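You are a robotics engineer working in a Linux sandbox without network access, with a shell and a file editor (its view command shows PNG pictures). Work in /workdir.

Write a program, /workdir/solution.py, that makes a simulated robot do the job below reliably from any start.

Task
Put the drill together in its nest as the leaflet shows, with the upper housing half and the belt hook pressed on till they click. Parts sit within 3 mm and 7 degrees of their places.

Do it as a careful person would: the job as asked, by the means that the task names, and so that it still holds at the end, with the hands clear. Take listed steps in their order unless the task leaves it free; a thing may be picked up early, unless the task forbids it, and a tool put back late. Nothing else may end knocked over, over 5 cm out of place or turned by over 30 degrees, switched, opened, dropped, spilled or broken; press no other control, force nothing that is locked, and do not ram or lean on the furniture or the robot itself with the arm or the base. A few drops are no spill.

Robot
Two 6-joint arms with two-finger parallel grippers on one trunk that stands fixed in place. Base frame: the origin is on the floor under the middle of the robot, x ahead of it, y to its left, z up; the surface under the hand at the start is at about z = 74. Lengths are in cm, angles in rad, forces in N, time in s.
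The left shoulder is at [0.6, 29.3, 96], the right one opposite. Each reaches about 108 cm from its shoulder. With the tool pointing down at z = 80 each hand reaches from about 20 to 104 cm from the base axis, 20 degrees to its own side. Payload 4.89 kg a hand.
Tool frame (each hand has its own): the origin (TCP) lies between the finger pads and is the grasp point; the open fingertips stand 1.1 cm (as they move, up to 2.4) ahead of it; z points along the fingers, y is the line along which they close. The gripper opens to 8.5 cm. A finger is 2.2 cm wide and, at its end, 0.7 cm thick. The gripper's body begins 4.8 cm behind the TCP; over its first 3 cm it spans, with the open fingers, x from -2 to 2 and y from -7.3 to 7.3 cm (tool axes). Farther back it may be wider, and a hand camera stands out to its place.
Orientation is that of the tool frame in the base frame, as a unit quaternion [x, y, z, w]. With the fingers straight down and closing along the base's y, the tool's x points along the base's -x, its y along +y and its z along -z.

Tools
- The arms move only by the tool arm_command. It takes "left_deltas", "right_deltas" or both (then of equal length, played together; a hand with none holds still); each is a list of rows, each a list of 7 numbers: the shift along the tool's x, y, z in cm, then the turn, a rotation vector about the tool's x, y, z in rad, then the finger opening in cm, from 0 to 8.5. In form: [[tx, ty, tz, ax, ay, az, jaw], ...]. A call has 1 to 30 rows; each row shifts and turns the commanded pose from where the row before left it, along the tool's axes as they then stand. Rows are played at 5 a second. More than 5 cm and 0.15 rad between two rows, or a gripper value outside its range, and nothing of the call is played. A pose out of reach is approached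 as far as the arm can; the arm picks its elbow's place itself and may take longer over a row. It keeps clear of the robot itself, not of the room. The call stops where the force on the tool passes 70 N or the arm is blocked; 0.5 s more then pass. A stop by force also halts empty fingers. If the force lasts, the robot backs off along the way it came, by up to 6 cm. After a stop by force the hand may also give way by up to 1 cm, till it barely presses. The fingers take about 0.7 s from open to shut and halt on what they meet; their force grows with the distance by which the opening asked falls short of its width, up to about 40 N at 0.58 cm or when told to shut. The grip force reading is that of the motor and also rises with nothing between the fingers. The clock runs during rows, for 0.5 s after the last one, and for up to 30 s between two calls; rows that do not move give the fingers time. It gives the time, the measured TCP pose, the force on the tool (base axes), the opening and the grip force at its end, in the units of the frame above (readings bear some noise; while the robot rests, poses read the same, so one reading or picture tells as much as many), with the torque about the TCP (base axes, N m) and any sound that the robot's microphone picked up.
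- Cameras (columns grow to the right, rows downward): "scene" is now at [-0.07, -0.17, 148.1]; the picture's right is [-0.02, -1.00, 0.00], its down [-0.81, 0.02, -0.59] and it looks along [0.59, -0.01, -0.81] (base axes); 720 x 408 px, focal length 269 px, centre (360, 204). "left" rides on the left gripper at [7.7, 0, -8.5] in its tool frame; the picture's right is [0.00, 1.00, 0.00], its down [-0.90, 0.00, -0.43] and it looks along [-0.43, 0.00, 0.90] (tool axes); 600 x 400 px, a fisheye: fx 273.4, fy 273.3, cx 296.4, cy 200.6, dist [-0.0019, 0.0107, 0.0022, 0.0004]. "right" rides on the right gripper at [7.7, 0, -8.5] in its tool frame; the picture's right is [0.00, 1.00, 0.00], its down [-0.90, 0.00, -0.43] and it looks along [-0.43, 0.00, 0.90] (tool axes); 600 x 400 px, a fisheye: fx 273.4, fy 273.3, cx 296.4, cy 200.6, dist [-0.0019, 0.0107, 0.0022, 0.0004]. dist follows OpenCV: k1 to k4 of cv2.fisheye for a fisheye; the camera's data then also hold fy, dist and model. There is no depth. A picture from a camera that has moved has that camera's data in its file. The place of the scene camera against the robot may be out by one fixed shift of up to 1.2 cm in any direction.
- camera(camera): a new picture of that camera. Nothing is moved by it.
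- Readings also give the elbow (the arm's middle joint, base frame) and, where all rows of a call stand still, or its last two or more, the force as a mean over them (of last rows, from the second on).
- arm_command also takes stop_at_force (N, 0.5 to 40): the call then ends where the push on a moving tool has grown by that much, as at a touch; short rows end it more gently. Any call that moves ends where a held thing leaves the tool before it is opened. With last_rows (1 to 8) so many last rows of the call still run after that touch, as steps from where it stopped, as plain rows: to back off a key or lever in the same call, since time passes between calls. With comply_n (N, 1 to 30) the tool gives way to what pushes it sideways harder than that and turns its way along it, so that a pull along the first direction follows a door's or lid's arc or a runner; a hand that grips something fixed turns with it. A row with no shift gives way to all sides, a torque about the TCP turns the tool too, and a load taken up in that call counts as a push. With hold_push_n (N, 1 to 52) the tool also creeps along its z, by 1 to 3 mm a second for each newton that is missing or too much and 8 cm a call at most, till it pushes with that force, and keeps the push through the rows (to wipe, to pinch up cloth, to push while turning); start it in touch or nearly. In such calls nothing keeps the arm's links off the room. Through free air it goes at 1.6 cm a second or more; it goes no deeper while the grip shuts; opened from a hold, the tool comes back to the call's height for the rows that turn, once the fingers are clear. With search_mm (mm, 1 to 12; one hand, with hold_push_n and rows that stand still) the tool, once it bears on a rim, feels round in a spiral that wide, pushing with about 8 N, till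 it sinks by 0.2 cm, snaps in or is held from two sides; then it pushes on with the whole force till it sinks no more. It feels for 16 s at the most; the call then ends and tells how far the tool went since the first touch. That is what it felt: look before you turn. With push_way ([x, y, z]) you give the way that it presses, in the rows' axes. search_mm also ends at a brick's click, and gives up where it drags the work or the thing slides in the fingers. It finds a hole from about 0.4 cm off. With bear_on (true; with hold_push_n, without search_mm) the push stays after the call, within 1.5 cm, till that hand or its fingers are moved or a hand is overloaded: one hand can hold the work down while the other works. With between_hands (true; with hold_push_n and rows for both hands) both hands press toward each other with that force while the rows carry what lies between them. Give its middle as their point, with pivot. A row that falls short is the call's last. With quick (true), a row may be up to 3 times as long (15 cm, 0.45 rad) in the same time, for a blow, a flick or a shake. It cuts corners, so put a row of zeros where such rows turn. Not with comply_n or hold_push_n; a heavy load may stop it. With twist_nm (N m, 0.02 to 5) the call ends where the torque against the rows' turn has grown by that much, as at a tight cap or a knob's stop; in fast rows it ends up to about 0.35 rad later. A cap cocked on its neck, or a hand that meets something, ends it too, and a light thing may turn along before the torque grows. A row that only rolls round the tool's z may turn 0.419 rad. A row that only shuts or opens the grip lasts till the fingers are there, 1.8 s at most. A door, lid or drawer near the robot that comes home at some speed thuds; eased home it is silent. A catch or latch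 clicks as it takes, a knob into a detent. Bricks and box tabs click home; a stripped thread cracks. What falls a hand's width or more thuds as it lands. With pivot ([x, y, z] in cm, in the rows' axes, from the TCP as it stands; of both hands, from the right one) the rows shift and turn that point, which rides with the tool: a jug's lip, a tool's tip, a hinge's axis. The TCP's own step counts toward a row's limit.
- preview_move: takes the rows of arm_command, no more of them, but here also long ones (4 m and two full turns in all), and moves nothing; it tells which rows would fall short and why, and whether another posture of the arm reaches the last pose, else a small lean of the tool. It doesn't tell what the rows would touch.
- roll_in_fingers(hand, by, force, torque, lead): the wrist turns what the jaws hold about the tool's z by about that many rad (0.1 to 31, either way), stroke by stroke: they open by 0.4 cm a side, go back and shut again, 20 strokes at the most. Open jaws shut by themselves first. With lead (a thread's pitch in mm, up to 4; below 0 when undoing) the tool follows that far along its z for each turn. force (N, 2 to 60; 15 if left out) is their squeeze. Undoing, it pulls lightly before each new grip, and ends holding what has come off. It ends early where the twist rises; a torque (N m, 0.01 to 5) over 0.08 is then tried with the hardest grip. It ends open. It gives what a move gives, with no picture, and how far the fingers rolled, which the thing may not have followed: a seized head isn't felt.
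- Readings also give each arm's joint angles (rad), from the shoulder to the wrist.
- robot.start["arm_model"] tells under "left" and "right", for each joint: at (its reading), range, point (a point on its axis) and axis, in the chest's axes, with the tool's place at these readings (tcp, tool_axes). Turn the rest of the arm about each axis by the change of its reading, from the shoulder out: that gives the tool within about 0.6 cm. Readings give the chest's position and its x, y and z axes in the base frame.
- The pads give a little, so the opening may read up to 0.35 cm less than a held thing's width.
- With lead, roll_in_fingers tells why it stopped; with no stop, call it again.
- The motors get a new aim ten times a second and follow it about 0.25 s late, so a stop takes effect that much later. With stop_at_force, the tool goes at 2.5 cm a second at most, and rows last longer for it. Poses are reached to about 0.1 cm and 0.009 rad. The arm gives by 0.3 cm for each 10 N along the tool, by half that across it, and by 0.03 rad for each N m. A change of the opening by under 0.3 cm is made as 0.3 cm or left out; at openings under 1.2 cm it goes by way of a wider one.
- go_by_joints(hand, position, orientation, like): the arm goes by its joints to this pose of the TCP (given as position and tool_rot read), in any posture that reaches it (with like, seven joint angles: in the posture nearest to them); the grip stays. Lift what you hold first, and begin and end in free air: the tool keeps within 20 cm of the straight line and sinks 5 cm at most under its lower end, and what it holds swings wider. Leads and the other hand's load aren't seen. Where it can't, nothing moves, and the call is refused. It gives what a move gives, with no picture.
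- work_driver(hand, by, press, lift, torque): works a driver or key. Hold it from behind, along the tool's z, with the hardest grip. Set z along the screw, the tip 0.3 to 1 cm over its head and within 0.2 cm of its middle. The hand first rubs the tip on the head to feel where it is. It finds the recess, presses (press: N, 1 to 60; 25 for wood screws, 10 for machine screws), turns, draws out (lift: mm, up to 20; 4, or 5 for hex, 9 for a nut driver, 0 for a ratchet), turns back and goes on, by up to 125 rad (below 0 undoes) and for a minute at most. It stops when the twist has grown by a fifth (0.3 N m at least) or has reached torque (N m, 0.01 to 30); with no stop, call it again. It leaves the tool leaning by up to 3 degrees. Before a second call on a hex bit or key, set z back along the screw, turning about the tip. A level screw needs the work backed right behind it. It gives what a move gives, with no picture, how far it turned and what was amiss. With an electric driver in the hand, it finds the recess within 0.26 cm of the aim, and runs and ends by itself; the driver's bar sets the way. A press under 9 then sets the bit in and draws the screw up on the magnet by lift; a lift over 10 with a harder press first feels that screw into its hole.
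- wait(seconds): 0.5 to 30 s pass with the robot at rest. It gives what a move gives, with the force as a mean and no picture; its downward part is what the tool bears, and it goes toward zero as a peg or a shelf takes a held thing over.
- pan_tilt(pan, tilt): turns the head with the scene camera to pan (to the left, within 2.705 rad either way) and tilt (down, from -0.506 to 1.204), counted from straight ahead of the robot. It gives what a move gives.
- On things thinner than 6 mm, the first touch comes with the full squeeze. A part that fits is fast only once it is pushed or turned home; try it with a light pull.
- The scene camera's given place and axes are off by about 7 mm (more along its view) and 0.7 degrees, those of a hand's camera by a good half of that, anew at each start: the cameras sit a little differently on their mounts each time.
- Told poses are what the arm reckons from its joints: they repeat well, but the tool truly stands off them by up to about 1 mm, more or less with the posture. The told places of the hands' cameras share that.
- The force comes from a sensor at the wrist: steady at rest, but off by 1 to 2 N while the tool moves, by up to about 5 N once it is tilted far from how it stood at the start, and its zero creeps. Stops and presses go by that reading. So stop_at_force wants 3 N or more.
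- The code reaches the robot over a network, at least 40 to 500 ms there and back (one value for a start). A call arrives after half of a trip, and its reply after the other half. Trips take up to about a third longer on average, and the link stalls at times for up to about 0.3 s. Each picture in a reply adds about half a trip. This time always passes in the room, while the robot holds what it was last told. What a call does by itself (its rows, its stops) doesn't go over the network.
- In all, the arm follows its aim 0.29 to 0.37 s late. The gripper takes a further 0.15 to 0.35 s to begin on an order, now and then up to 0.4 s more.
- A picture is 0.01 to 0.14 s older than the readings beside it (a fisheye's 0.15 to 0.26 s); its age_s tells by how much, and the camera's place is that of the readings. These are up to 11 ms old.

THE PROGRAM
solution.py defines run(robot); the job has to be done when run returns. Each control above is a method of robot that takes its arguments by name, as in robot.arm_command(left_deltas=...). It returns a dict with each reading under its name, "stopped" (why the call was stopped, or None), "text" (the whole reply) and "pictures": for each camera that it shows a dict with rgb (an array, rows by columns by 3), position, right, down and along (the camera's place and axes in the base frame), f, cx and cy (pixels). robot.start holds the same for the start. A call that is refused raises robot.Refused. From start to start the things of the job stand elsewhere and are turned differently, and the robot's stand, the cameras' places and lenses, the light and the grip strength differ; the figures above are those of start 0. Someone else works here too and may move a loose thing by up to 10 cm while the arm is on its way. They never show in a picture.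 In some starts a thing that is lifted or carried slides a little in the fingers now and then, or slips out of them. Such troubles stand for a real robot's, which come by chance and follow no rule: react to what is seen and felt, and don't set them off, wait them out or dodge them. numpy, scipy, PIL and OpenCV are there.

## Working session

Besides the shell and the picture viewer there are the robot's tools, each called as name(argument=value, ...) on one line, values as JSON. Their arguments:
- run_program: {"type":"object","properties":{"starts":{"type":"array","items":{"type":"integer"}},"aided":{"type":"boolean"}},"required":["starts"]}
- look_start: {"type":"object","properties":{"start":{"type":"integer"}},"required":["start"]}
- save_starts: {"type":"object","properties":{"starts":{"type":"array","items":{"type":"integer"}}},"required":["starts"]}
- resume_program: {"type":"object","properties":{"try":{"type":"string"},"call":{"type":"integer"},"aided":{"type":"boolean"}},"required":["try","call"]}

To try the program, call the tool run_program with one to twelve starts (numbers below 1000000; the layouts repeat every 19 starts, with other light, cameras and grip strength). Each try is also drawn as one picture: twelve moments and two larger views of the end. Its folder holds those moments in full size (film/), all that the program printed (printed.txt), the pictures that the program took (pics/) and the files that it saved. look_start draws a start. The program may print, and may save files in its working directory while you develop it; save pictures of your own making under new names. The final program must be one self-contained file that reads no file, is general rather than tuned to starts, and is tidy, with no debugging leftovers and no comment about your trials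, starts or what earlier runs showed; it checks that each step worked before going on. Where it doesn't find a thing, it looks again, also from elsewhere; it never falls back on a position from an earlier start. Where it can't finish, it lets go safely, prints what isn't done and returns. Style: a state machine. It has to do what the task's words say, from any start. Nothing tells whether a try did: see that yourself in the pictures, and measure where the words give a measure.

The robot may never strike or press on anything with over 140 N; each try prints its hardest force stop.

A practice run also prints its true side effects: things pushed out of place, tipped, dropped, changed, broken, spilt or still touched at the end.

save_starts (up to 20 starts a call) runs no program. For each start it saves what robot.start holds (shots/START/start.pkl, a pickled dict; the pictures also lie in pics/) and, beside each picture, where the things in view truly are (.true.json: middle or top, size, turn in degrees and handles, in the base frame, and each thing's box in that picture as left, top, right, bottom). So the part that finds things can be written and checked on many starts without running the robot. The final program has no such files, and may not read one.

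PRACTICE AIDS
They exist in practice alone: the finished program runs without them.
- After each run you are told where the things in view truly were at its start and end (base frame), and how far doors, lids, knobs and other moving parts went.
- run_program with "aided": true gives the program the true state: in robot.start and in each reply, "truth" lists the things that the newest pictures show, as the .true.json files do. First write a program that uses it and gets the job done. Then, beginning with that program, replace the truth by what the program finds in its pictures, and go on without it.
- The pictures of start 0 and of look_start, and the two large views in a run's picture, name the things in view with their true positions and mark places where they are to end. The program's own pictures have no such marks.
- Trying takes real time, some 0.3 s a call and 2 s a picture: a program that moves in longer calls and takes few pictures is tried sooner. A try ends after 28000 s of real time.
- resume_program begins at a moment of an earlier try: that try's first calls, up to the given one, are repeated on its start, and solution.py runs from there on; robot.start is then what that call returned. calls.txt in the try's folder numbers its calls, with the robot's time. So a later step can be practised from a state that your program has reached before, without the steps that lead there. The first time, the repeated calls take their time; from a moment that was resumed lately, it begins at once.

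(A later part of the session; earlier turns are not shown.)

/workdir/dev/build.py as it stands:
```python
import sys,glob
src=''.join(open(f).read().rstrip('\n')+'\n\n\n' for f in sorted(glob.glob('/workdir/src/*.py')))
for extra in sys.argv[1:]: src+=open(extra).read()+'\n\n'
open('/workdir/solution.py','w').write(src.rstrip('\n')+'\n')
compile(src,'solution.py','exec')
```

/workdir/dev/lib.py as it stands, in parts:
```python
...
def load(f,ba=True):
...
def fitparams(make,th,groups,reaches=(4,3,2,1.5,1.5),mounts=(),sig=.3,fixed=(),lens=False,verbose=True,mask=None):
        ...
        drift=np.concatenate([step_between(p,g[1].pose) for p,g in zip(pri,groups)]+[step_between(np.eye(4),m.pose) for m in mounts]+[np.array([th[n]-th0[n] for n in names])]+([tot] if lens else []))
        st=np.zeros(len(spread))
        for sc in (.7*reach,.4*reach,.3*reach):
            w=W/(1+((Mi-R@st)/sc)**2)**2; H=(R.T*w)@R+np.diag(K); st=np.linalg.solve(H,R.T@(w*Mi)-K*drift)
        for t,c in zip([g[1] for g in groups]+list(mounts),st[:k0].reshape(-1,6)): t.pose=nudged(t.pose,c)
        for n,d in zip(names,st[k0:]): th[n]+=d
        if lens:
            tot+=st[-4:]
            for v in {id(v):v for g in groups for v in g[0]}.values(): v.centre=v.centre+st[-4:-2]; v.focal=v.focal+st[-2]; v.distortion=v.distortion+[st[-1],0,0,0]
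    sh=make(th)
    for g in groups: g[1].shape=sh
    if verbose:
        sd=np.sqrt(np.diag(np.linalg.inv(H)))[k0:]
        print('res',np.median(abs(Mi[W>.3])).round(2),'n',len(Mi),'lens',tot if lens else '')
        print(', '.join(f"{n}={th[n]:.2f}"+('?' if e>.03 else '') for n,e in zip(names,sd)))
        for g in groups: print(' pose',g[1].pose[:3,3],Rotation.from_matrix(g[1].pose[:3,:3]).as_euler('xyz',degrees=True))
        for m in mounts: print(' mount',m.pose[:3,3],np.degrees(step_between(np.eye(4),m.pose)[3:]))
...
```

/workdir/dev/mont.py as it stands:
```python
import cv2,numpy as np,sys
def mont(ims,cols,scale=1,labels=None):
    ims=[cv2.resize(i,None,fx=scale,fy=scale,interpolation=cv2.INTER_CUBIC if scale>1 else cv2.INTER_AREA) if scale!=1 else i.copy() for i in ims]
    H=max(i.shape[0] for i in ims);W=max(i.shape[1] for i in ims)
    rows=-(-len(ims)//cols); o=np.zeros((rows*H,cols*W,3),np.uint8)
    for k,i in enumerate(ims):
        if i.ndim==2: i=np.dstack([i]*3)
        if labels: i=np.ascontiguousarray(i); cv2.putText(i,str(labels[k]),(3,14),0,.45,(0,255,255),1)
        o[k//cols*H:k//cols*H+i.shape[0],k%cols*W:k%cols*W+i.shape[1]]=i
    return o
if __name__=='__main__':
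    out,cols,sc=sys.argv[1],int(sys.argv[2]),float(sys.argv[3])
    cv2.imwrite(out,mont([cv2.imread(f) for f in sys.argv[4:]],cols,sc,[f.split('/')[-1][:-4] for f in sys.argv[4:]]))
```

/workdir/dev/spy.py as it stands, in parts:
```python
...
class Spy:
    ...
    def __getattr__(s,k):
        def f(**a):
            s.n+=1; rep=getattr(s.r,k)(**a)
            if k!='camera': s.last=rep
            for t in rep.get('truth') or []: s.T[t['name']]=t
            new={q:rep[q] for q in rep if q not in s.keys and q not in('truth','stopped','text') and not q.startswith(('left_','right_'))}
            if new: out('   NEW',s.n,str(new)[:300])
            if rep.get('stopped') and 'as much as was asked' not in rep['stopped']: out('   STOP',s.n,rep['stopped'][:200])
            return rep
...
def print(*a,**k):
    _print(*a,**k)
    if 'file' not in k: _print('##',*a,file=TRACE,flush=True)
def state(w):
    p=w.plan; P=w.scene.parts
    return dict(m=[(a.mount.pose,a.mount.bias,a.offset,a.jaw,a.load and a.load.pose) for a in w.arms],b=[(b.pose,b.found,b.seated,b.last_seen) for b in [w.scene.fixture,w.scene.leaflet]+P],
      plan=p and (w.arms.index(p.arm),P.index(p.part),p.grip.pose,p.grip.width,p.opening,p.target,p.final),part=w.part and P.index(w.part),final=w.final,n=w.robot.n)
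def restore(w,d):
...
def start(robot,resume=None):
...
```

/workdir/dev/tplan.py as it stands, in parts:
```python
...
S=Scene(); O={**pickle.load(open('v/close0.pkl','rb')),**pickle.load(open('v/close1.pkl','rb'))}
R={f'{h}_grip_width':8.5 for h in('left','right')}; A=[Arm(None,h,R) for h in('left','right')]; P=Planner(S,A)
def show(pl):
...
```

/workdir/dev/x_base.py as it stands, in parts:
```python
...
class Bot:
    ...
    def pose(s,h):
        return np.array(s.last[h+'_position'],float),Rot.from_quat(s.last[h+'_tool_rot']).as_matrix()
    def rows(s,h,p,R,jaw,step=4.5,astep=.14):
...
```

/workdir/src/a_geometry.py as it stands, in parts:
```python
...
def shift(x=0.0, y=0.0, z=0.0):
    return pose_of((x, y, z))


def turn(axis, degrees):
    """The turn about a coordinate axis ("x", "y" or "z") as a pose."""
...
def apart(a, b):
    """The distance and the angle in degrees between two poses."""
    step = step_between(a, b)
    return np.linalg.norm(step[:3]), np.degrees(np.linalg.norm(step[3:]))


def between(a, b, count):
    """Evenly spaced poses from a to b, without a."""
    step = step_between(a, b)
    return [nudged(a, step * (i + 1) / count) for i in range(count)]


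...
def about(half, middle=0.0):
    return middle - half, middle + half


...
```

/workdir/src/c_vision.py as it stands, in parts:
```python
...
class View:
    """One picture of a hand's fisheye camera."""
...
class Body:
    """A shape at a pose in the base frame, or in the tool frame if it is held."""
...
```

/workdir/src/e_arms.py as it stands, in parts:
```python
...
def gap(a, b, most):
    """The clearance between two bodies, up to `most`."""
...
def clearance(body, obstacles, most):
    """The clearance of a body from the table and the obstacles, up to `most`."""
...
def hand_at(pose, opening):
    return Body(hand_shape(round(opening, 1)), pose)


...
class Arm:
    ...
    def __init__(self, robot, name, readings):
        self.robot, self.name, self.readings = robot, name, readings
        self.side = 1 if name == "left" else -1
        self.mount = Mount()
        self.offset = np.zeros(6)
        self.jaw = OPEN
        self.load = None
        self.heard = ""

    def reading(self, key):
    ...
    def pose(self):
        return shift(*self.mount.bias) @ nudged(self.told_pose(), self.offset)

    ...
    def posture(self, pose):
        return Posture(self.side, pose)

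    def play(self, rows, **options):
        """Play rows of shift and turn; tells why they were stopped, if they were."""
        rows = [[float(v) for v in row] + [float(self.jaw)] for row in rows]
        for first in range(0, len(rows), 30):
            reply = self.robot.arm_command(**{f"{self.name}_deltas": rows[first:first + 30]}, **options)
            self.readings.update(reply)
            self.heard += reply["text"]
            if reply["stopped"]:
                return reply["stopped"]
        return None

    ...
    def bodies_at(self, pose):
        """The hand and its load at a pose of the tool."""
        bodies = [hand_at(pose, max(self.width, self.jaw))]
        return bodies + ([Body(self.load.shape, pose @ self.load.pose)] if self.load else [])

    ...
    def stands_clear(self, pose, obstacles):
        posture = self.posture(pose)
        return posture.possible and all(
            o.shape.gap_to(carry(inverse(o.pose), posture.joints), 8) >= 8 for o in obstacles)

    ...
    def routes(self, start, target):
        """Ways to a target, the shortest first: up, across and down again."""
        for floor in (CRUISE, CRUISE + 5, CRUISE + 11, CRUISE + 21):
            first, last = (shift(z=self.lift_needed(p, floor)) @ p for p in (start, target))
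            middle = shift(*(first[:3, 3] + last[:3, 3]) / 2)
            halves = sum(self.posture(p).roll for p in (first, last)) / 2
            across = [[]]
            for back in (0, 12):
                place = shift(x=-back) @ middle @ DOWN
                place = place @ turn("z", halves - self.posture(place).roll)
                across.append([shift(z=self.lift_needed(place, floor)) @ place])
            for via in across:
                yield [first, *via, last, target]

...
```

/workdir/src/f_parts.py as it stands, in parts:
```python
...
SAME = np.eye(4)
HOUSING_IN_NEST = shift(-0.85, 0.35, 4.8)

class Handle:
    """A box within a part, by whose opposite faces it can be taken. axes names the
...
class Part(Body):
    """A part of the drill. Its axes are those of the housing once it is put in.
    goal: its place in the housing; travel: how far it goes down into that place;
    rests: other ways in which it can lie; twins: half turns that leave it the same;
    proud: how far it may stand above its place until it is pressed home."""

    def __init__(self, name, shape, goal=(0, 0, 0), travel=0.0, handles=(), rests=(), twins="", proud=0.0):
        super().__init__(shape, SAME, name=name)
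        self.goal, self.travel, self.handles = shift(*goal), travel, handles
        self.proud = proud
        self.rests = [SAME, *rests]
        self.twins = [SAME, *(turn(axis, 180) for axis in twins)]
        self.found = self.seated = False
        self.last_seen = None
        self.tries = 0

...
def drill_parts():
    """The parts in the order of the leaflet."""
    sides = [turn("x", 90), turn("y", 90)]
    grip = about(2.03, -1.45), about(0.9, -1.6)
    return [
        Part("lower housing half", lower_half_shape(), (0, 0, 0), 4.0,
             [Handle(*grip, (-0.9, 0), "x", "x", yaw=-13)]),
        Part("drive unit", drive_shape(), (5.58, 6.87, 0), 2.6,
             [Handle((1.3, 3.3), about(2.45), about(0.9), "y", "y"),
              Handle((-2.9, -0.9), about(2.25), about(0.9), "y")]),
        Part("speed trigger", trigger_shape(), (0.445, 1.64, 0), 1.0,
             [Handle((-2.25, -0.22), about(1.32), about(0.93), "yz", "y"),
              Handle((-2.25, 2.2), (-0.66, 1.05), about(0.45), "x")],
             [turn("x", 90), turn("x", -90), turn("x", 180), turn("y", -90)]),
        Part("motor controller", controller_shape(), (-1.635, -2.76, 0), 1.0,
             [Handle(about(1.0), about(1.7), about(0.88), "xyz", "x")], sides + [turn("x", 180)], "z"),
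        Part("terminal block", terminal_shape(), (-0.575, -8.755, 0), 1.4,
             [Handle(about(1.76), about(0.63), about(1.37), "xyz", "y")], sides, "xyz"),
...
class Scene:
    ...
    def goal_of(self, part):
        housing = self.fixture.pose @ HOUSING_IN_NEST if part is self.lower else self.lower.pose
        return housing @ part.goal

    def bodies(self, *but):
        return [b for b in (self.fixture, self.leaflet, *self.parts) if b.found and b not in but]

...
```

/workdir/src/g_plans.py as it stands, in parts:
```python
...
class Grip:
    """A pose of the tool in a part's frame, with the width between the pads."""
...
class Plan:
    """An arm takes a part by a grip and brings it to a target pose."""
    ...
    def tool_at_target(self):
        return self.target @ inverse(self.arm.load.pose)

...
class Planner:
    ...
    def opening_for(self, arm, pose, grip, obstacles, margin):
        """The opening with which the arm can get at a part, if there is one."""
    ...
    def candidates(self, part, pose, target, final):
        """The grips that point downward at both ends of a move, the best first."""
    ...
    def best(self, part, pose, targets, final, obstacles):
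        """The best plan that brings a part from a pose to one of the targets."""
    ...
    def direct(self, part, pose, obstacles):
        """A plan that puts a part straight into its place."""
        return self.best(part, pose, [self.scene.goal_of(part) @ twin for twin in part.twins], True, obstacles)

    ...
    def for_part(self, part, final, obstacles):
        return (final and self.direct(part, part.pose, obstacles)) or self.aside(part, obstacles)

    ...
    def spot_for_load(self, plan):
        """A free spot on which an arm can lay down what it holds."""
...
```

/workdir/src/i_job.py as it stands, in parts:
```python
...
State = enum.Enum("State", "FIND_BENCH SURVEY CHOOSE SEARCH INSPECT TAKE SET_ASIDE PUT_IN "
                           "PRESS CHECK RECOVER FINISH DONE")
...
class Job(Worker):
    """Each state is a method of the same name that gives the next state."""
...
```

View /workdir/v/a.png

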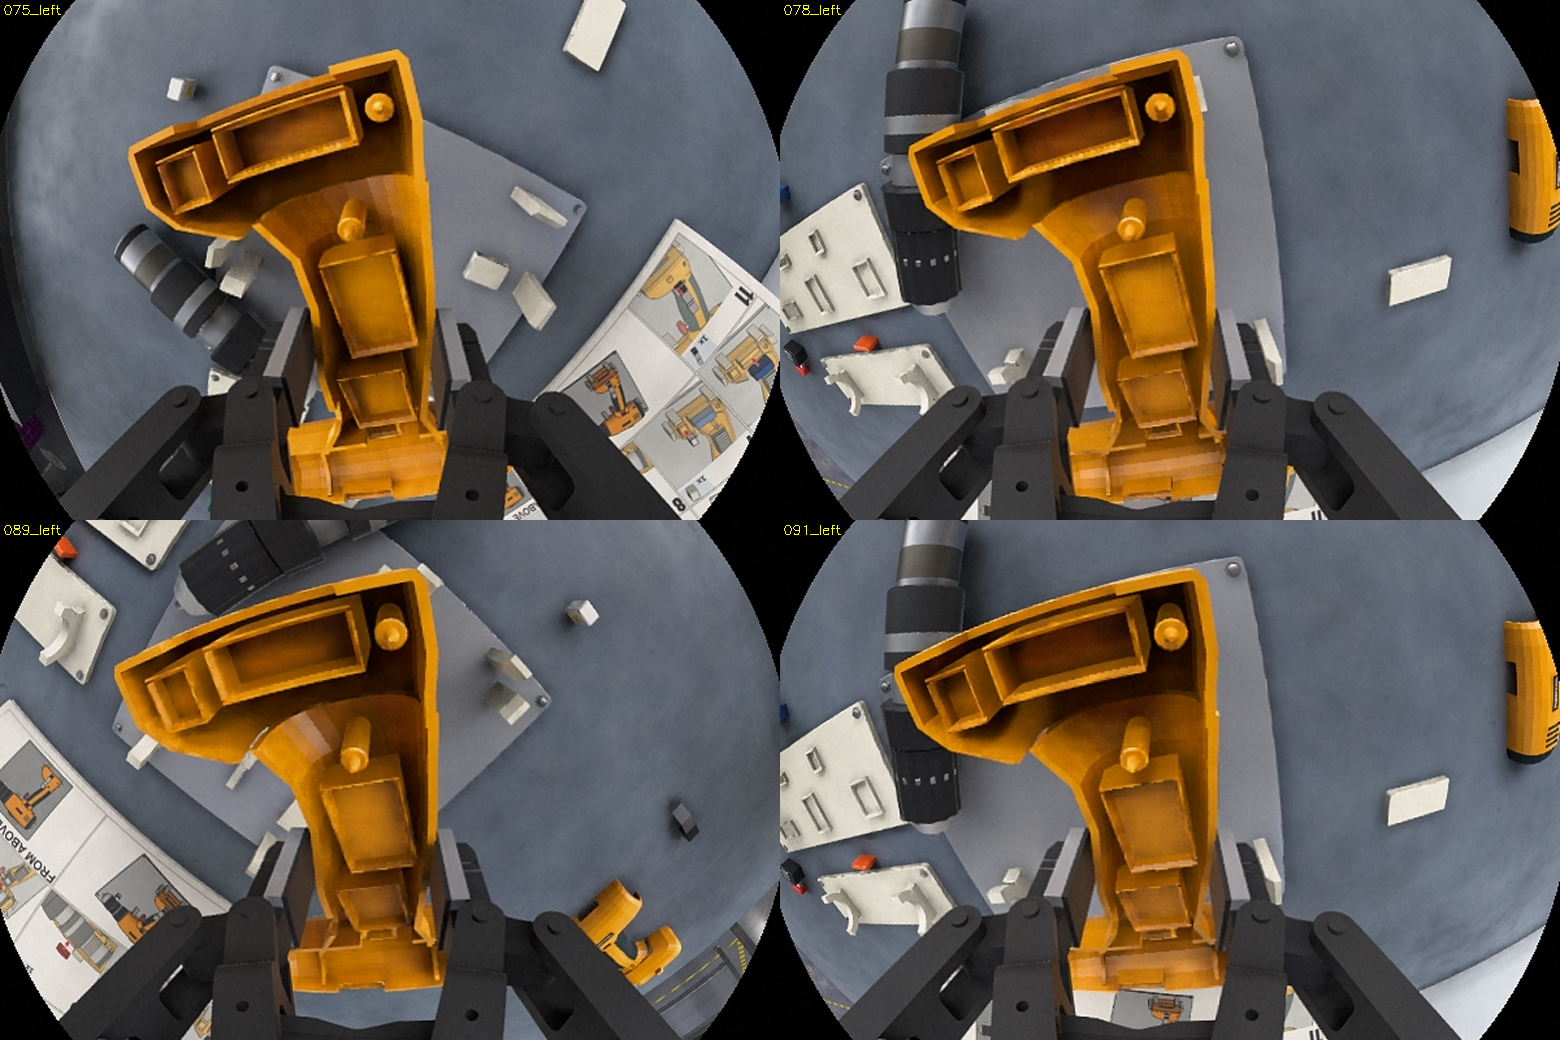

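```bash
cd /workdir && sed -i 's/HOUSING_IN_NEST = shift(-0.85, 0.35, 4.8)/HOUSING_IN_NEST = shift(-0.835, 0.465, 4.8)/' src/f_parts.py
cat >> dev/lib.py <<'EOF'
class FakeRobot:
    class Refused(Exception): pass
    def __init__(s): s.start=pickle.load(open('/workdir/shots/0/start.pkl','rb'))
def restored(run,n):
    d=pickle.load(open(f'/workdir/runs/{run}/state_{n}.pkl','rb')) if isinstance(n,int) else n
    w=Job(FakeRobot()); P=w.scene.parts
    if d['plan']:
        a,p,g,wd,o,t,f=d['plan'][:7]; w.plan=Plan(w.arms[a],P[p],Grip(g,wd,0,f),o,t,f)
    for a,(p,b,o,j,l) in zip(w.arms,d['m']):
        a.mount.pose,a.mount.bias,a.offset,a.jaw=p,b,o,j
        if l is not None: a.load=Body(w.plan.part.shape,l,True)
    for b,(p,f,s,l) in zip([w.scene.fixture,w.scene.leaflet]+P,d['b']): b.pose,b.found,b.seated,b.last_seen=p,f,s,l
    w.part=None if d['part'] is None else P[d['part']]; w.final=d['final']
    if 'r' in d: w.arms[0].readings.update(d['r'])
    return w
def put_arm(arm,pose,width=None):
    arm.offset=np.zeros(6); p=shift(*-arm.mount.bias)@pose
    arm.readings[arm.name+'_position']=p[:3,3]; arm.readings[arm.name+'_tool_rot']=Rotation.from_matrix(p[:3,:3]).as_quat()
    if width is not None: arm.readings[arm.name+'_grip_width']=width
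def logs(run):
    f=open(f'/workdir/runs/{run}/views.pkl','rb'); L=[]
    while True:
        try: L.append(pickle.load(f))
        except EOFError: return L
def revive(run,l):
    w=restored(run,l['state']); V=[]
    for d in l['views']:
        v=View.__new__(View); v.rgb=d['rgb']; v.reading=d['reading']; v.mount=w.arms[d['hand']].mount; v.opening=d['opening']; v.focal=d['focal']; v.centre=d['centre']; v.distortion=d['distortion']; v.cache={}; V.append(v)
    return w,V
EOF
cat > dev/t7.py <<'EOF'
exec(open('/workdir/dev/lib.py').read())
w=restored('014_start0',73); plan=w.plan; arm=plan.arm
put_arm(arm,shift(z=8)@plan.tool_at_target(),4.28)
spot=w.planner.spot_for_load(plan); print(spot); plan.target=spot
t=shift(z=4)@plan.tool_at_target(); print(t, arm.posture(t).roll, arm.posture(arm.pose).roll)
for route in list(arm.routes(arm.pose,t))[:6]:
    poses=[route[0]]
    for a,b in zip(route[:-2],route[1:-1]):
        distance, angle = apart(a, b)
        poses += between(a, b, int(max(distance / 2.5, angle / 12)) + 1)
    print([(round(arm.posture(p).roll),arm.stands_clear(p,w.scene.bodies()),[round(clearance(b,w.scene.bodies(),.8),1) for b in arm.bodies_at(p)]) for p in poses][::2])
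EOF
python dev/t7.py
```

```text
[[ 0.    -1.     0.    39.432]
 [ 1.     0.     0.    11.001]
 [ 0.     0.     1.    78.   ]
 [ 0.     0.     0.     1.   ]]
[[ 0.974 -0.222 -0.051 41.108]
 [-0.222 -0.975  0.008  9.708]
 [-0.051  0.004 -0.999 83.253]
 [ 0.     0.     0.     1.   ]] -167.04136766066367 18.493049285081202
[(18, True, [0.8, 0.8]), (42, True, [0.8, 0.8]), (66, True, [0.8, 0.8]), (90, True, [0.8, 0.8]), (113, True, [0.8, 0.8]), (136, True, [0.8, 0.8]), (159, True, [0.8, 0.8]), (-178, np.False_, [0.8, 0.8])]
[(18, True, [0.8, 0.8]), (42, True, [0.8, 0.8]), (64, True, [0.8, 0.8]), (87, True, [0.8, 0.8]), (110, True, [0.8, 0.8]), (132, True, [0.8, 0.8]), (153, True, [0.8, 0.8]), (173, np.False_, [0.8, 0.8]), (-167, True, [0.8, 0.8])]
[(18, True, [0.8, 0.8]), (42, True, [0.8, 0.8]), (65, True, [0.8, 0.8]), (88, True, [0.8, 0.8]), (111, True, [0.8, 0.8]), (135, True, [0.8, 0.8]), (156, True, [0.8, 0.8]), (174, np.False_, [0.8, 0.8]), (-167, True, [0.8, 0.8])]
[(18, True, [0.8, 0.8]), (42, True, [0.8, 0.8]), (66, True, [0.8, 0.8]), (90, True, [0.8, 0.8]), (113, True, [0.8, 0.8]), (136, True, [0.8, 0.8]), (159, True, [0.8, 0.8]), (-178, np.False_, [0.8, 0.8])]
[(18, True, [0.8, 0.8]), (42, True, [0.8, 0.8]), (64, True, [0.8, 0.8]), (87, True, [0.8, 0.8]), (110, True, [0.8, 0.8]), (132, True, [0.8, 0.8]), (153, True, [0.8, 0.8]), (173, np.False_, [0.8, 0.8]), (-167, True, [0.8, 0.8])]
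[(18, True, [0.8, 0.8]), (42, True, [0.8, 0.8]), (65, True, [0.8, 0.8]), (88, True, [0.8, 0.8]), (111, True, [0.8, 0.8]), (135, True, [0.8, 0.8]), (156, True, [0.8, 0.8]), (174, np.False_, [0.8, 0.8]), (-167, True, [0.8, 0.8])]
```

```bash
cd /workdir && python - <<'EOF'
import re
p='src/e_arms.py'; s=open(p).read()
s=s.replace('place @ turn("z", halves - self.posture(place).roll)','place @ turn("z", self.posture(place).roll - halves)')
s=s.replace('''            self.heard += reply["text"]\n''','').replace('''        self.heard = ""\n''','')
open(p,'w').write(s)
p='dev/spy.py'; s=open(p).read()
s=s.replace("q not in('truth','stopped','text') and","q not in('truth','stopped','text','taken') and 'joints allow' not in q and not q.startswith('stopped in') and")
s=s.replace("final=w.final,n=w.robot.n)","final=w.final,n=w.robot.n,r={k:v for k,v in w.arms[0].readings.items() if k.startswith(('left_','right_'))})")
open(p,'w').write(s)
EOF
python dev/t7.py | cut -c1-300 | sed -n 9,11p
cat > dev/x2.py <<'EOF'
def run(robot):
    w=start(robot,'/workdir/runs/014_start0/state_42.pkl')
    w.press=lambda: State.DONE
    w.recover=lambda: State.DONE
    w.run(State.CHOOSE)
EOF
python dev/build.py dev/spy.py dev/x2.py
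```

```text
[(18, True, [0.8, 0.8]), (42, True, [0.8, 0.8]), (66, True, [0.8, 0.8]), (90, True, [0.8, 0.8]), (113, True, [0.8, 0.8]), (136, True, [0.8, 0.8]), (159, True, [0.8, 0.8]), (-178, np.False_, [0.8, 0.8])]
[(18, True, [0.8, 0.8]), (-5, True, [0.8, 0.8]), (-28, True, [0.8, 0.8]), (-51, True, [0.8, 0.8]), (-74, True, [0.8, 0.8]), (-98, True, [0.8, 0.8]), (-121, True, [0.8, 0.8]), (-144, True, [0.8, 0.8]), (-167, True, [0.8, 0.8])]
[(18, True, [0.8, 0.8]), (-3, True, [0.8, 0.8]), (-23, True, [0.8, 0.8]), (-44, True, [0.8, 0.8]), (-64, True, [0.8, 0.8]), (-88, True, [0.8, 0.8]), (-114, True, [0.8, 0.8]), (-141, True, [0.8, 0.8]), (-167, True, [0.8, 0.8])]
```

resume_program(try="014_start0", call=42, aided=true)

```text
start 0: the program ran to its end; ended at 206 s after 51 calls; force stops 0; side effects: dr drive is still touched; picture: runs/015_start0/film.png
truly, at the start (base frame, cm): lower housing half middle [59.4, 13.0, 76.3], turned -90.0 degrees; drive unit middle [49.8, -16.3, 77.2], turned -21.0 degrees; speed trigger middle [62.7, -53.9, 74.9], turned -33.0 degrees; motor controller middle [43.0, -45.5, 74.9], turned 87.0 degrees; terminal block middle [45.0, -37.9, 75.4], turned -113.0 degrees; lamp module middle [65.2, -15.5, 75.7], turned 62.0 degrees; gear selector middle [62.1, -34.9, 74.9], turned -101.0 degrees; reversing bar middle [51.5, -48.5, 77.4], turned -90.0 degrees; upper housing half middle [57.6, 33.5, 76.3], turned -169.0 degrees; belt hook middle [43.9, 22.6, 74.7], turned -178.0 degrees
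truly, at the end (base frame, cm): lower housing half middle [59.9, -6.2, 77.1], turned -90.0 degrees; drive unit middle [69.8, -13.5, 86.6], turned -145.0 degrees; speed trigger middle [62.7, -53.9, 74.9], turned -33.0 degrees; motor controller middle [43.0, -45.5, 74.9], turned 87.0 degrees; terminal block middle [45.0, -37.9, 75.4], turned -113.0 degrees; lamp module middle [42.5, -1.0, 74.9], turned 0.0 degrees; gear selector middle [62.1, -34.9, 74.9], turned -101.0 degrees; reversing bar middle [51.5, -48.5, 77.4], turned -90.0 degrees; upper housing half middle [57.6, 33.5, 76.3], turned -169.0 degrees; belt hook middle [43.9, 22.6, 74.7], turned -178.0 degrees; leaflet middle [89.7, -16.1, 87.3], turned -94.0 degrees
lower housing half: in place, 0.9 mm and 0.3 degrees off
PUT_IN: the left arm has no free way
Not done: drive unit, speed trigger, motor controller, terminal block, lamp module, gear selector, reversing bar, upper housing half, belt hook.
```

```bash
cd /workdir && cut -c1-330 runs/015_start0/trace.txt; ls runs/015_start0/pics | grep png | tr '\n' ' '
```

```text
 44 choose lower
 49 measure lower quality=0.89 share=1.00 | e-t[0.   0.07 0.01] t0
 51 relook lower distance=0.05 angle=0.06 quality=0.88 share=1.00 | e-t[0.01 0.02 0.  ] t0
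 56 grasp lower miss=[ 0.01 -0.08 -0.03] width=4.28 want=4.06 force=39.90
 59 in hand lower moved=[0.   0.   0.02] turned=-0.64 quality=0.58 share=0.67 free=[-0.   -0.01  0.01] freeturn=-0.67 q2=0.58 | e-t[ 0.04 -0.04  0.02] t1
 63 in hand lower moved=[ 0.02  0.11 -0.02] turned=0.87 quality=0.71 share=0.67 free=[-0.   -0.01 -0.03] freeturn=0.05 q2=0.53 | e-t[0.02 0.   0.02] t2
 63 base nest both=[0.01 0.   0.03] last=[-0.01 -0.    0.  ]
 65 entry lower miss=[ 0.01 -0.03 -0.01]
 66 touch lower left=0.03 stopped=True force=[ 0.7 -0.3  0.3]
 74 seat lower off=[0.07 0.02 0.05] angle=0.28 q=0.81 q2=0.81 | e-t[ 0.03 -0.02  0.  ] t0
## lower housing half: in place, 0.9 mm and 0.3 degrees off
 74 choose drive
 78 measure drive quality=0.78 share=1.00 | e-t[-0.09  0.11 -0.02] t12
 80 relook drive distance=0.02 angle=0.04 quality=0.71 share=0.97 | e-t[-0.08  0.13 -0.02] t12
 88 grasp drive miss=[-0.02 -0.03  0.02] width=4.96 want=4.90 force=35.80
 91 in hand drive moved=[0.09 0.   0.07] turned=1.68 quality=-0.03 share=0.84 free=[ 0.37 -0.01  0.02] freeturn=-46.84 q2=0.48 | e-t[-0.51  0.23  1.27] t57
## PUT_IN: the left arm has no free way
## Not done: drive unit, speed trigger, motor controller, terminal block, lamp module, gear selector, reversing bar, upper housing half, belt hook.
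056_left.png 057_right.png 061_left.png 064_left.png 066_left.png 076_left.png 078_left.png 081_left.png 092_left.png 094_left.png 096_left.png 099_left.png 101_left.png 113_left.png 116_left.png 
```

```bash
cd /workdir && python dev/mont.py v/a.png 2 1.3 runs/015_start0/pics/094_left.png runs/015_start0/pics/101_left.png runs/015_start0/pics/113_left.png runs/015_start0/pics/116_left.png
```

```text
(no output)
```

View /workdir/v/a.png

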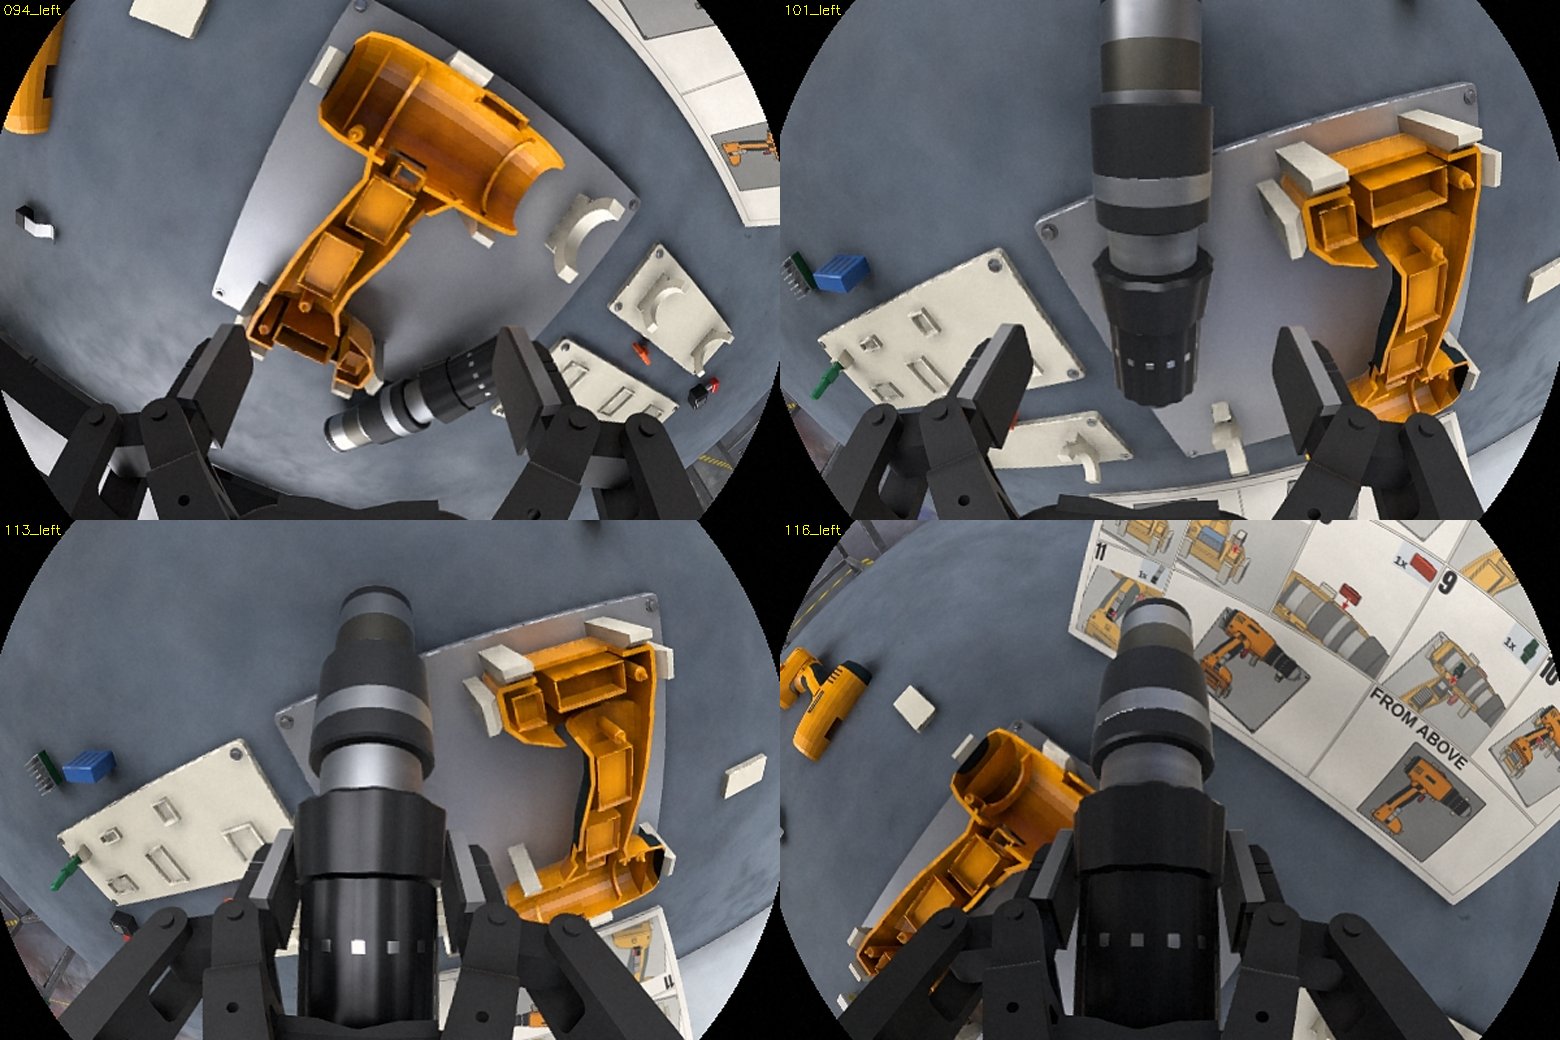

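```bash
cd /workdir && cat > dev/t7.py <<'EOF'
exec(open('/workdir/dev/lib.py').read())
for l in logs('015_start0'):
    r=l['state']['r']; print(l['n'],l['tag'],l['name'],r['left_position'],r['left_ft_force'],r['left_wrist_torque'],r['left_grip_width'],r['left_grasp_force'])
print(l['truth']['drive unit']); print(l['pose'])
print([k for k in r])
EOF
python dev/t7.py
```

```text
59 in hand lower housing half [57.9, 14.48, 86.76] [0.5, -0.9, -0.9] [0.12, 0.07, 0.0] 4.28 40.0
63 in hand lower housing half [58.46, -4.64, 86.2] [-0.1, -0.5, -0.5] [0.07, -0.02, 0.01] 4.28 39.4
63 base nest [58.46, -4.64, 86.2] [-0.1, -0.5, -0.5] [0.07, -0.02, 0.01] 4.28 39.4
74 seat lower housing half [59.93, -6.23, 88.35] [0.2, -0.4, -0.2] [0.05, 0.04, 0.01] 8.52 0.0
91 in hand drive unit [51.93, -17.04, 86.13] [0.8, -0.4, -6.6] [0.02, 0.01, 0.01] 4.96 34.5
{'name': 'drive unit', 'centre': [50.1, -16.4, 83.0], 'size': [19.4, 5.1, 5.1], 'yaw': -21.0, 'tilt': 57, 'foot_top_z': [73.2, 92.8]}
[[  0.932   0.359  -0.06   49.894]
 [ -0.358   0.933   0.021 -16.291]
 [  0.063   0.002   0.998  84.289]
 [  0.      0.      0.      1.   ]]
['left_position', 'left_tool_rot', 'left_ft_force', 'left_mean force', 'left_wrist_torque', 'left_grip_width', 'left_grasp_force', 'left_joint angles', 'left_elbow', 'right_position', 'right_tool_rot', 'right_ft_force', 'right_mean force', 'right_wrist_torque', 'right_grip_width', 'right_grasp_force', 'right_joint angles', 'right_elbow']
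```

```bash
cd /workdir && python - <<'EOF'
p='src/f_parts.py'; s=open(p).read()
s=s.replace('''             [Handle((1.3, 3.3), about(2.45), about(0.9), "y", "y"),
              Handle((-2.9, -0.9), about(2.25), about(0.9), "y")]),''','''             [Handle((-3.1, -0.9), about(2.25), (-0.5, 0.1), "y", "y")], drop=0.6),''')
s=s.replace('twins="", proud=0.0):','twins="",\n                 proud=0.0, drop=0.0):')
s=s.replace('        self.proud = proud\n','        self.proud, self.drop = proud, drop\n')
s=s.replace('''    proud: how far it may stand above its place until it is pressed home."""''','''    proud: how far it may stand above its place until it is pressed home;
    drop: how far above its place it is let go, as the fingers meet the rim."""''')
open(p,'w').write(s)
p='src/g_plans.py'; s=open(p).read()
s=s.replace('''        return self.best(part, pose, [self.scene.goal_of(part) @ twin for twin in part.twins], True, obstacles)''','''        target = shift(z=part.drop) @ self.scene.goal_of(part)
        return self.best(part, pose, [target @ twin for twin in part.twins], True, obstacles)''')
open(p,'w').write(s)
EOF
sed -n 72,77p runs/015_start0/calls.txt; ls runs/015_start0/*.pkl
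cat > dev/t7.py <<'EOF'
exec(open('/workdir/dev/lib.py').read())
w=restored('015_start0',74); d=w.scene.drive
p=w.planner.for_part(d,True,w.scene.bodies(d)); print(p.arm.name,p.final,p.opening,p.grip.pose,p.grip.tips,p.grip.worth)
EOF
python dev/t7.py
cat > dev/res.sh <<'EOF'
#!/bin/bash
# usage: res.sh RUN N [STATE] [extra python lines]
cat > /workdir/dev/x2.py <<EOT
def run(robot):
    w=start(robot,'/workdir/runs/$1/state_$2.pkl')
    $4
    w.run(State.${3:-CHOOSE})
EOT
cd /workdir && python dev/build.py dev/spy.py dev/x2.py
EOF
chmod +x dev/res.sh; dev/res.sh 015_start0 74 CHOOSE "w.press=w.recover=lambda: State.DONE"
```

```text
72 168.5 s camera
73 173.9 s arm_command
74 173.9 s camera
75 176.9 s arm_command
76 176.9 s camera
77 182.3 s arm_command
runs/015_start0/state_44.pkl
runs/015_start0/state_65.pkl
runs/015_start0/state_74.pkl
runs/015_start0/views.pkl
left False 5.3 [[-1.     0.     0.    -2.   ]
 [ 0.     1.     0.     0.   ]
 [-0.     0.    -1.     1.664]
 [ 0.     0.     0.     1.   ]] [[-0.9   -3.25  -0.527]
 [-0.9    3.25  -0.527]
 [-3.1   -3.25  -0.527]
 [-3.1    3.25  -0.527]] 0.2612681002346432
```

resume_program(try="015_start0", call=74, aided=true)

```text
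start 0: the program ran to its end; ended at 298 s after 59 calls; force stops 0; side effects: none; picture: runs/016_start0/film.png
truly, at the start (base frame, cm): lower housing half middle [59.4, 13.0, 76.3], turned -90.0 degrees; drive unit middle [49.8, -16.3, 77.2], turned -21.0 degrees; speed trigger middle [62.7, -53.9, 74.9], turned -33.0 degrees; motor controller middle [43.0, -45.5, 74.9], turned 87.0 degrees; terminal block middle [45.0, -37.9, 75.4], turned -113.0 degrees; lamp module middle [65.2, -15.5, 75.7], turned 62.0 degrees; gear selector middle [62.1, -34.9, 74.9], turned -101.0 degrees; reversing bar middle [51.5, -48.5, 77.4], turned -90.0 degrees; upper housing half middle [57.6, 33.5, 76.3], turned -169.0 degrees; belt hook middle [43.9, 22.6, 74.7], turned -178.0 degrees
truly, at the end (base frame, cm): lower housing half middle [59.9, -6.2, 77.1], turned -90.0 degrees; drive unit middle [48.5, 8.0, 76.4], turned 0.0 degrees; speed trigger middle [62.7, -53.9, 74.9], turned -33.0 degrees; motor controller middle [43.0, -45.5, 74.9], turned 87.0 degrees; terminal block middle [45.0, -37.9, 75.4], turned -113.0 degrees; lamp module middle [42.5, -1.0, 74.9], turned 0.0 degrees; gear selector middle [62.1, -34.9, 74.9], turned -101.0 degrees; reversing bar middle [51.5, -48.5, 77.4], turned -90.0 degrees; upper housing half middle [57.6, 33.5, 76.3], turned -169.0 degrees; belt hook middle [43.9, 22.6, 74.7], turned -178.0 degrees
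TAKE: the drive unit did not come up
Not done: drive unit, speed trigger, motor controller, terminal block, lamp module, gear selector, reversing bar, upper housing half, belt hook.
```

```bash
cd /workdir && cut -c1-330 runs/016_start0/trace.txt; cat > dev/t7.py <<'EOF'
exec(open('/workdir/dev/lib.py').read())
for l in logs('016_start0'):
    r=l['state']['r']; print(l['n'],l['tag'],l['name'],r['left_position'],r['left_ft_force'],r['left_wrist_torque'],r['left_grip_width'],r['left_grasp_force'])
w=restored('015_start0',74); d=w.scene.drive; t=shift(z=d.drop)@w.scene.goal_of(d); arm=w.arms[0]
for worth,g in w.planner.candidates(d,d.pose,t,True)[:6]:
    print(round(worth,2),g.pose[:3,3],g.pose[:3,0],[[round(gap(hand_at(shift(z=z)@t@g.pose,g.width+.7),o,1),2) for o in (w.scene.lower,w.scene.fixture)] for z in (0,1.5)],w.planner.opening_for(arm,d.pose,g,w.scene.bodies(d),.15))
EOF
python dev/t7.py
```

```text
 76 choose drive
 80 measure drive quality=0.79 share=1.00 | e-t[-0.08  0.09 -0.01] t12
 82 relook drive distance=0.06 angle=0.03 quality=0.76 share=1.00 | e-t[-0.03  0.12 -0.01] t12
 86 grasp drive miss=[0.01 0.01 0.04] width=4.40 want=4.50 force=39.20
 89 in hand drive moved=[-0.03  0.01  0.01] turned=-0.28 quality=0.80 share=0.77 free=[-0.02  0.01  0.03] freeturn=0.06 q2=0.78 | e-t[0.04 0.01 0.05] t12
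 91 in hand drive moved=[-0.05 -0.   -0.01] turned=0.30 quality=0.60 share=0.78 free=[ 0.02 -0.    0.24] freeturn=3.10 q2=0.83 | e-t[-0.    0.03  0.36] t11
 93 entry drive miss=[-0.02 -0.03  0.01]
 94 touch drive left=0.04 stopped=True force=[ 0.8 -0.2 -5.4]
 97 choose drive
102 measure drive quality=0.82 share=1.00 | e-t[-0.07  0.03 -0.01] t12
104 relook drive distance=0.06 angle=0.19 quality=0.79 share=1.00 | e-t[-0.02  0.    0.08] t12
109 grasp drive miss=[-0.01 -0.   -0.  ] width=4.40 want=4.50 force=39.50
112 in hand drive moved=[-0.04 -0.    0.01] turned=-0.10 quality=0.80 share=0.78 free=[-0.03 -0.    0.03] freeturn=0.29 q2=0.80 | e-t[-0.02 -0.02  0.13] t11
114 in hand drive moved=[-0.  0.  0.] turned=0.03 quality=0.86 share=0.78 free=[ 0.01 -0.    0.03] freeturn=0.44 q2=0.85 | e-t[-0.05 -0.04  0.02] t11
116 entry drive miss=[-0.   -0.02 -0.  ]
117 touch drive left=0.04 stopped=True force=[ 0.4 -0.1 -6. ]
120 choose drive
125 measure drive quality=0.85 share=1.00 | e-t[-0.06  0.01  0.06] t12
127 relook drive distance=0.05 angle=0.03 quality=0.80 share=1.00 | e-t[-0.04 -0.03  0.07] t12
132 grasp drive miss=[-0.01 -0.02  0.05] width=4.40 want=4.50 force=39.30
   STOP 133 stopped in row 4 (left hand): the held thing left the tool; the commanded pose is now the measured one
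## TAKE: the drive unit did not come up
## Not done: drive unit, speed trigger, motor controller, terminal block, lamp module, gear selector, reversing bar, upper housing half, belt hook.
89 in hand drive unit [47.96, -15.49, 85.53] [0.4, -0.2, -6.6] [0.07, 0.18, 0.01] 4.4 40.1
91 in hand drive unit [46.74, 8.07, 81.91] [0.2, -0.2, -6.1] [0.02, 0.14, 0.01] 4.4 39.5
112 in hand drive unit [46.73, 8.09, 85.49] [-0.1, -0.1, -6.9] [0.0, 0.1, 0.01] 4.4 39.2
114 in hand drive unit [46.74, 7.99, 81.94] [0.8, 0.0, -6.0] [0.0, 0.23, 0.03] 4.4 39.5
0.19 [-2.     0.     1.664] [-1.  0. -0.] [[np.float64(0.19), np.float64(-0.03)], [1, 1]] 5.3
0.19 [-2.     0.     1.664] [ 1.  0. -0.] [[np.float64(0.19), np.float64(-0.03)], [1, 1]] 5.3
0.19 [-2.     0.     1.544] [ 1.  0. -0.] [[np.float64(0.07), np.float64(-0.1)], [1, 1]] 5.3
0.19 [-2.     0.     1.544] [-1.  0. -0.] [[np.float64(0.07), np.float64(-0.1)], [1, 1]] 5.3
0.18 [-2.     0.     1.424] [-1.  0. -0.] [[np.float64(-0.05), np.float64(-0.16)], [1, 1]] 5.3
0.18 [-2.     0.     1.424] [ 1.  0. -0.] [[np.float64(-0.05), np.float64(-0.16)], [1, 1]] 5.3
```

```bash
cd /workdir && sed -i 's/(-0.5, 0.1), "y", "y")\], drop=0.6)/(-0.6, 0.0), "y", "y")], drop=0.95)/' src/f_parts.py && cat > dev/t7.py <<'EOF'
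exec(open('/workdir/dev/lib.py').read())
w=restored('015_start0',74)
for d in w.scene.parts[1:]:
    p=w.planner.for_part(d,True,w.scene.bodies(d)); print(d.name,p.arm.name,p.final,p.opening,p.grip.pose[:3,3],p.grip.pose[:3,2],p.grip.tips[:,2].round(2),round(p.grip.worth,2))
    d.pose=w.scene.goal_of(d); d.seated=True
EOF
python dev/t7.py;  dev/res.sh 015_start0 74 CHOOSE "w.press=lambda: State.DONE; globals()['MOST_SETBACKS']=3"
```

```text
drive unit left True 5.3 [-2.     0.     1.564] [ 0.  0. -1.] [-0.63 -0.63 -0.63 -0.63] 0.26
speed trigger right True 4.24 [-1.235  0.     2.515] [ 0.  0. -1.] [0.13 0.13 0.13 0.13] 0.53
motor controller right True 3.6 [ 0.    -0.     2.621] [ 0.  0. -1.] [0.2 0.2 0.2 0.2] 0.32
terminal block right True 2.8600000000000003 [0.  0.  2.6] [-0.  0. -1.] [0.17 0.17 0.17 0.17] 0.91
lamp module right True 2.95 [0.    0.    2.551] [-0.  0. -1.] [0.12 0.12 0.12 0.12] -0.13
gear selector right True 3.95 [0.    0.475 2.819] [ 0.  0. -1.] [0.41 0.41 0.41 0.41] -1.94
reversing bar right True 2.58 [0.    0.4   3.655] [ 0. -0. -1.] [1.22 1.22 1.22 1.22] -0.32
upper housing half left True 5.66 [-1.45  -1.6    2.343] [ 0.  0. -1.] [0.09 0.09 0.09 0.09] 0.56
belt hook left True 3.2800000000000002 [ 0.    -2.12   1.891] [ 0.  0. -1.] [-0.54 -0.54 -0.54 -0.54] 0.53
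```

resume_program(try="015_start0", call=74, aided=true)

```text
start 0: the program ran to its end; ended at 592 s after 206 calls; force stops 0; side effects: none; picture: runs/017_start0/film.png
truly, at the start (base frame, cm): lower housing half middle [59.4, 13.0, 76.3], turned -90.0 degrees; drive unit middle [49.8, -16.3, 77.2], turned -21.0 degrees; speed trigger middle [62.7, -53.9, 74.9], turned -33.0 degrees; motor controller middle [43.0, -45.5, 74.9], turned 87.0 degrees; terminal block middle [45.0, -37.9, 75.4], turned -113.0 degrees; lamp module middle [65.2, -15.5, 75.7], turned 62.0 degrees; gear selector middle [62.1, -34.9, 74.9], turned -101.0 degrees; reversing bar middle [51.5, -48.5, 77.4], turned -90.0 degrees; upper housing half middle [57.6, 33.5, 76.3], turned -169.0 degrees; belt hook middle [43.9, 22.6, 74.7], turned -178.0 degrees
truly, at the end (base frame, cm): lower housing half middle [59.9, -6.2, 77.1], turned -90.0 degrees; drive unit middle [66.8, -11.4, 78.7], turned -90.0 degrees; speed trigger middle [61.6, -6.5, 78.8], turned -90.0 degrees; motor controller middle [57.1, -4.5, 78.9], turned 90.0 degrees; terminal block middle [51.2, -5.8, 79.1], turned -90.0 degrees; lamp module middle [42.5, -1.0, 74.9], turned 0.0 degrees; gear selector middle [62.1, -34.9, 74.9], turned -101.0 degrees; reversing bar middle [51.5, -48.5, 77.4], turned -90.0 degrees; upper housing half middle [57.6, 33.5, 76.3], turned -169.0 degrees; belt hook middle [43.9, 22.6, 74.7], turned -178.0 degrees
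drive unit: in place, 1.4 mm and 0.5 degrees off
speed trigger: in place, 0.6 mm and 0.4 degrees off
PUT_IN: the right arm did not arrive: stopped in row 10 (right hand): the held thing left the tool; the commanded pose is now the measured one
motor controller: in place, 1.3 mm and 1.0 degrees off
TAKE: the terminal block did not come up
PUT_IN: the terminal block does not go in
Not done: terminal block, lamp module, gear selector, reversing bar, upper housing half, belt hook.
```

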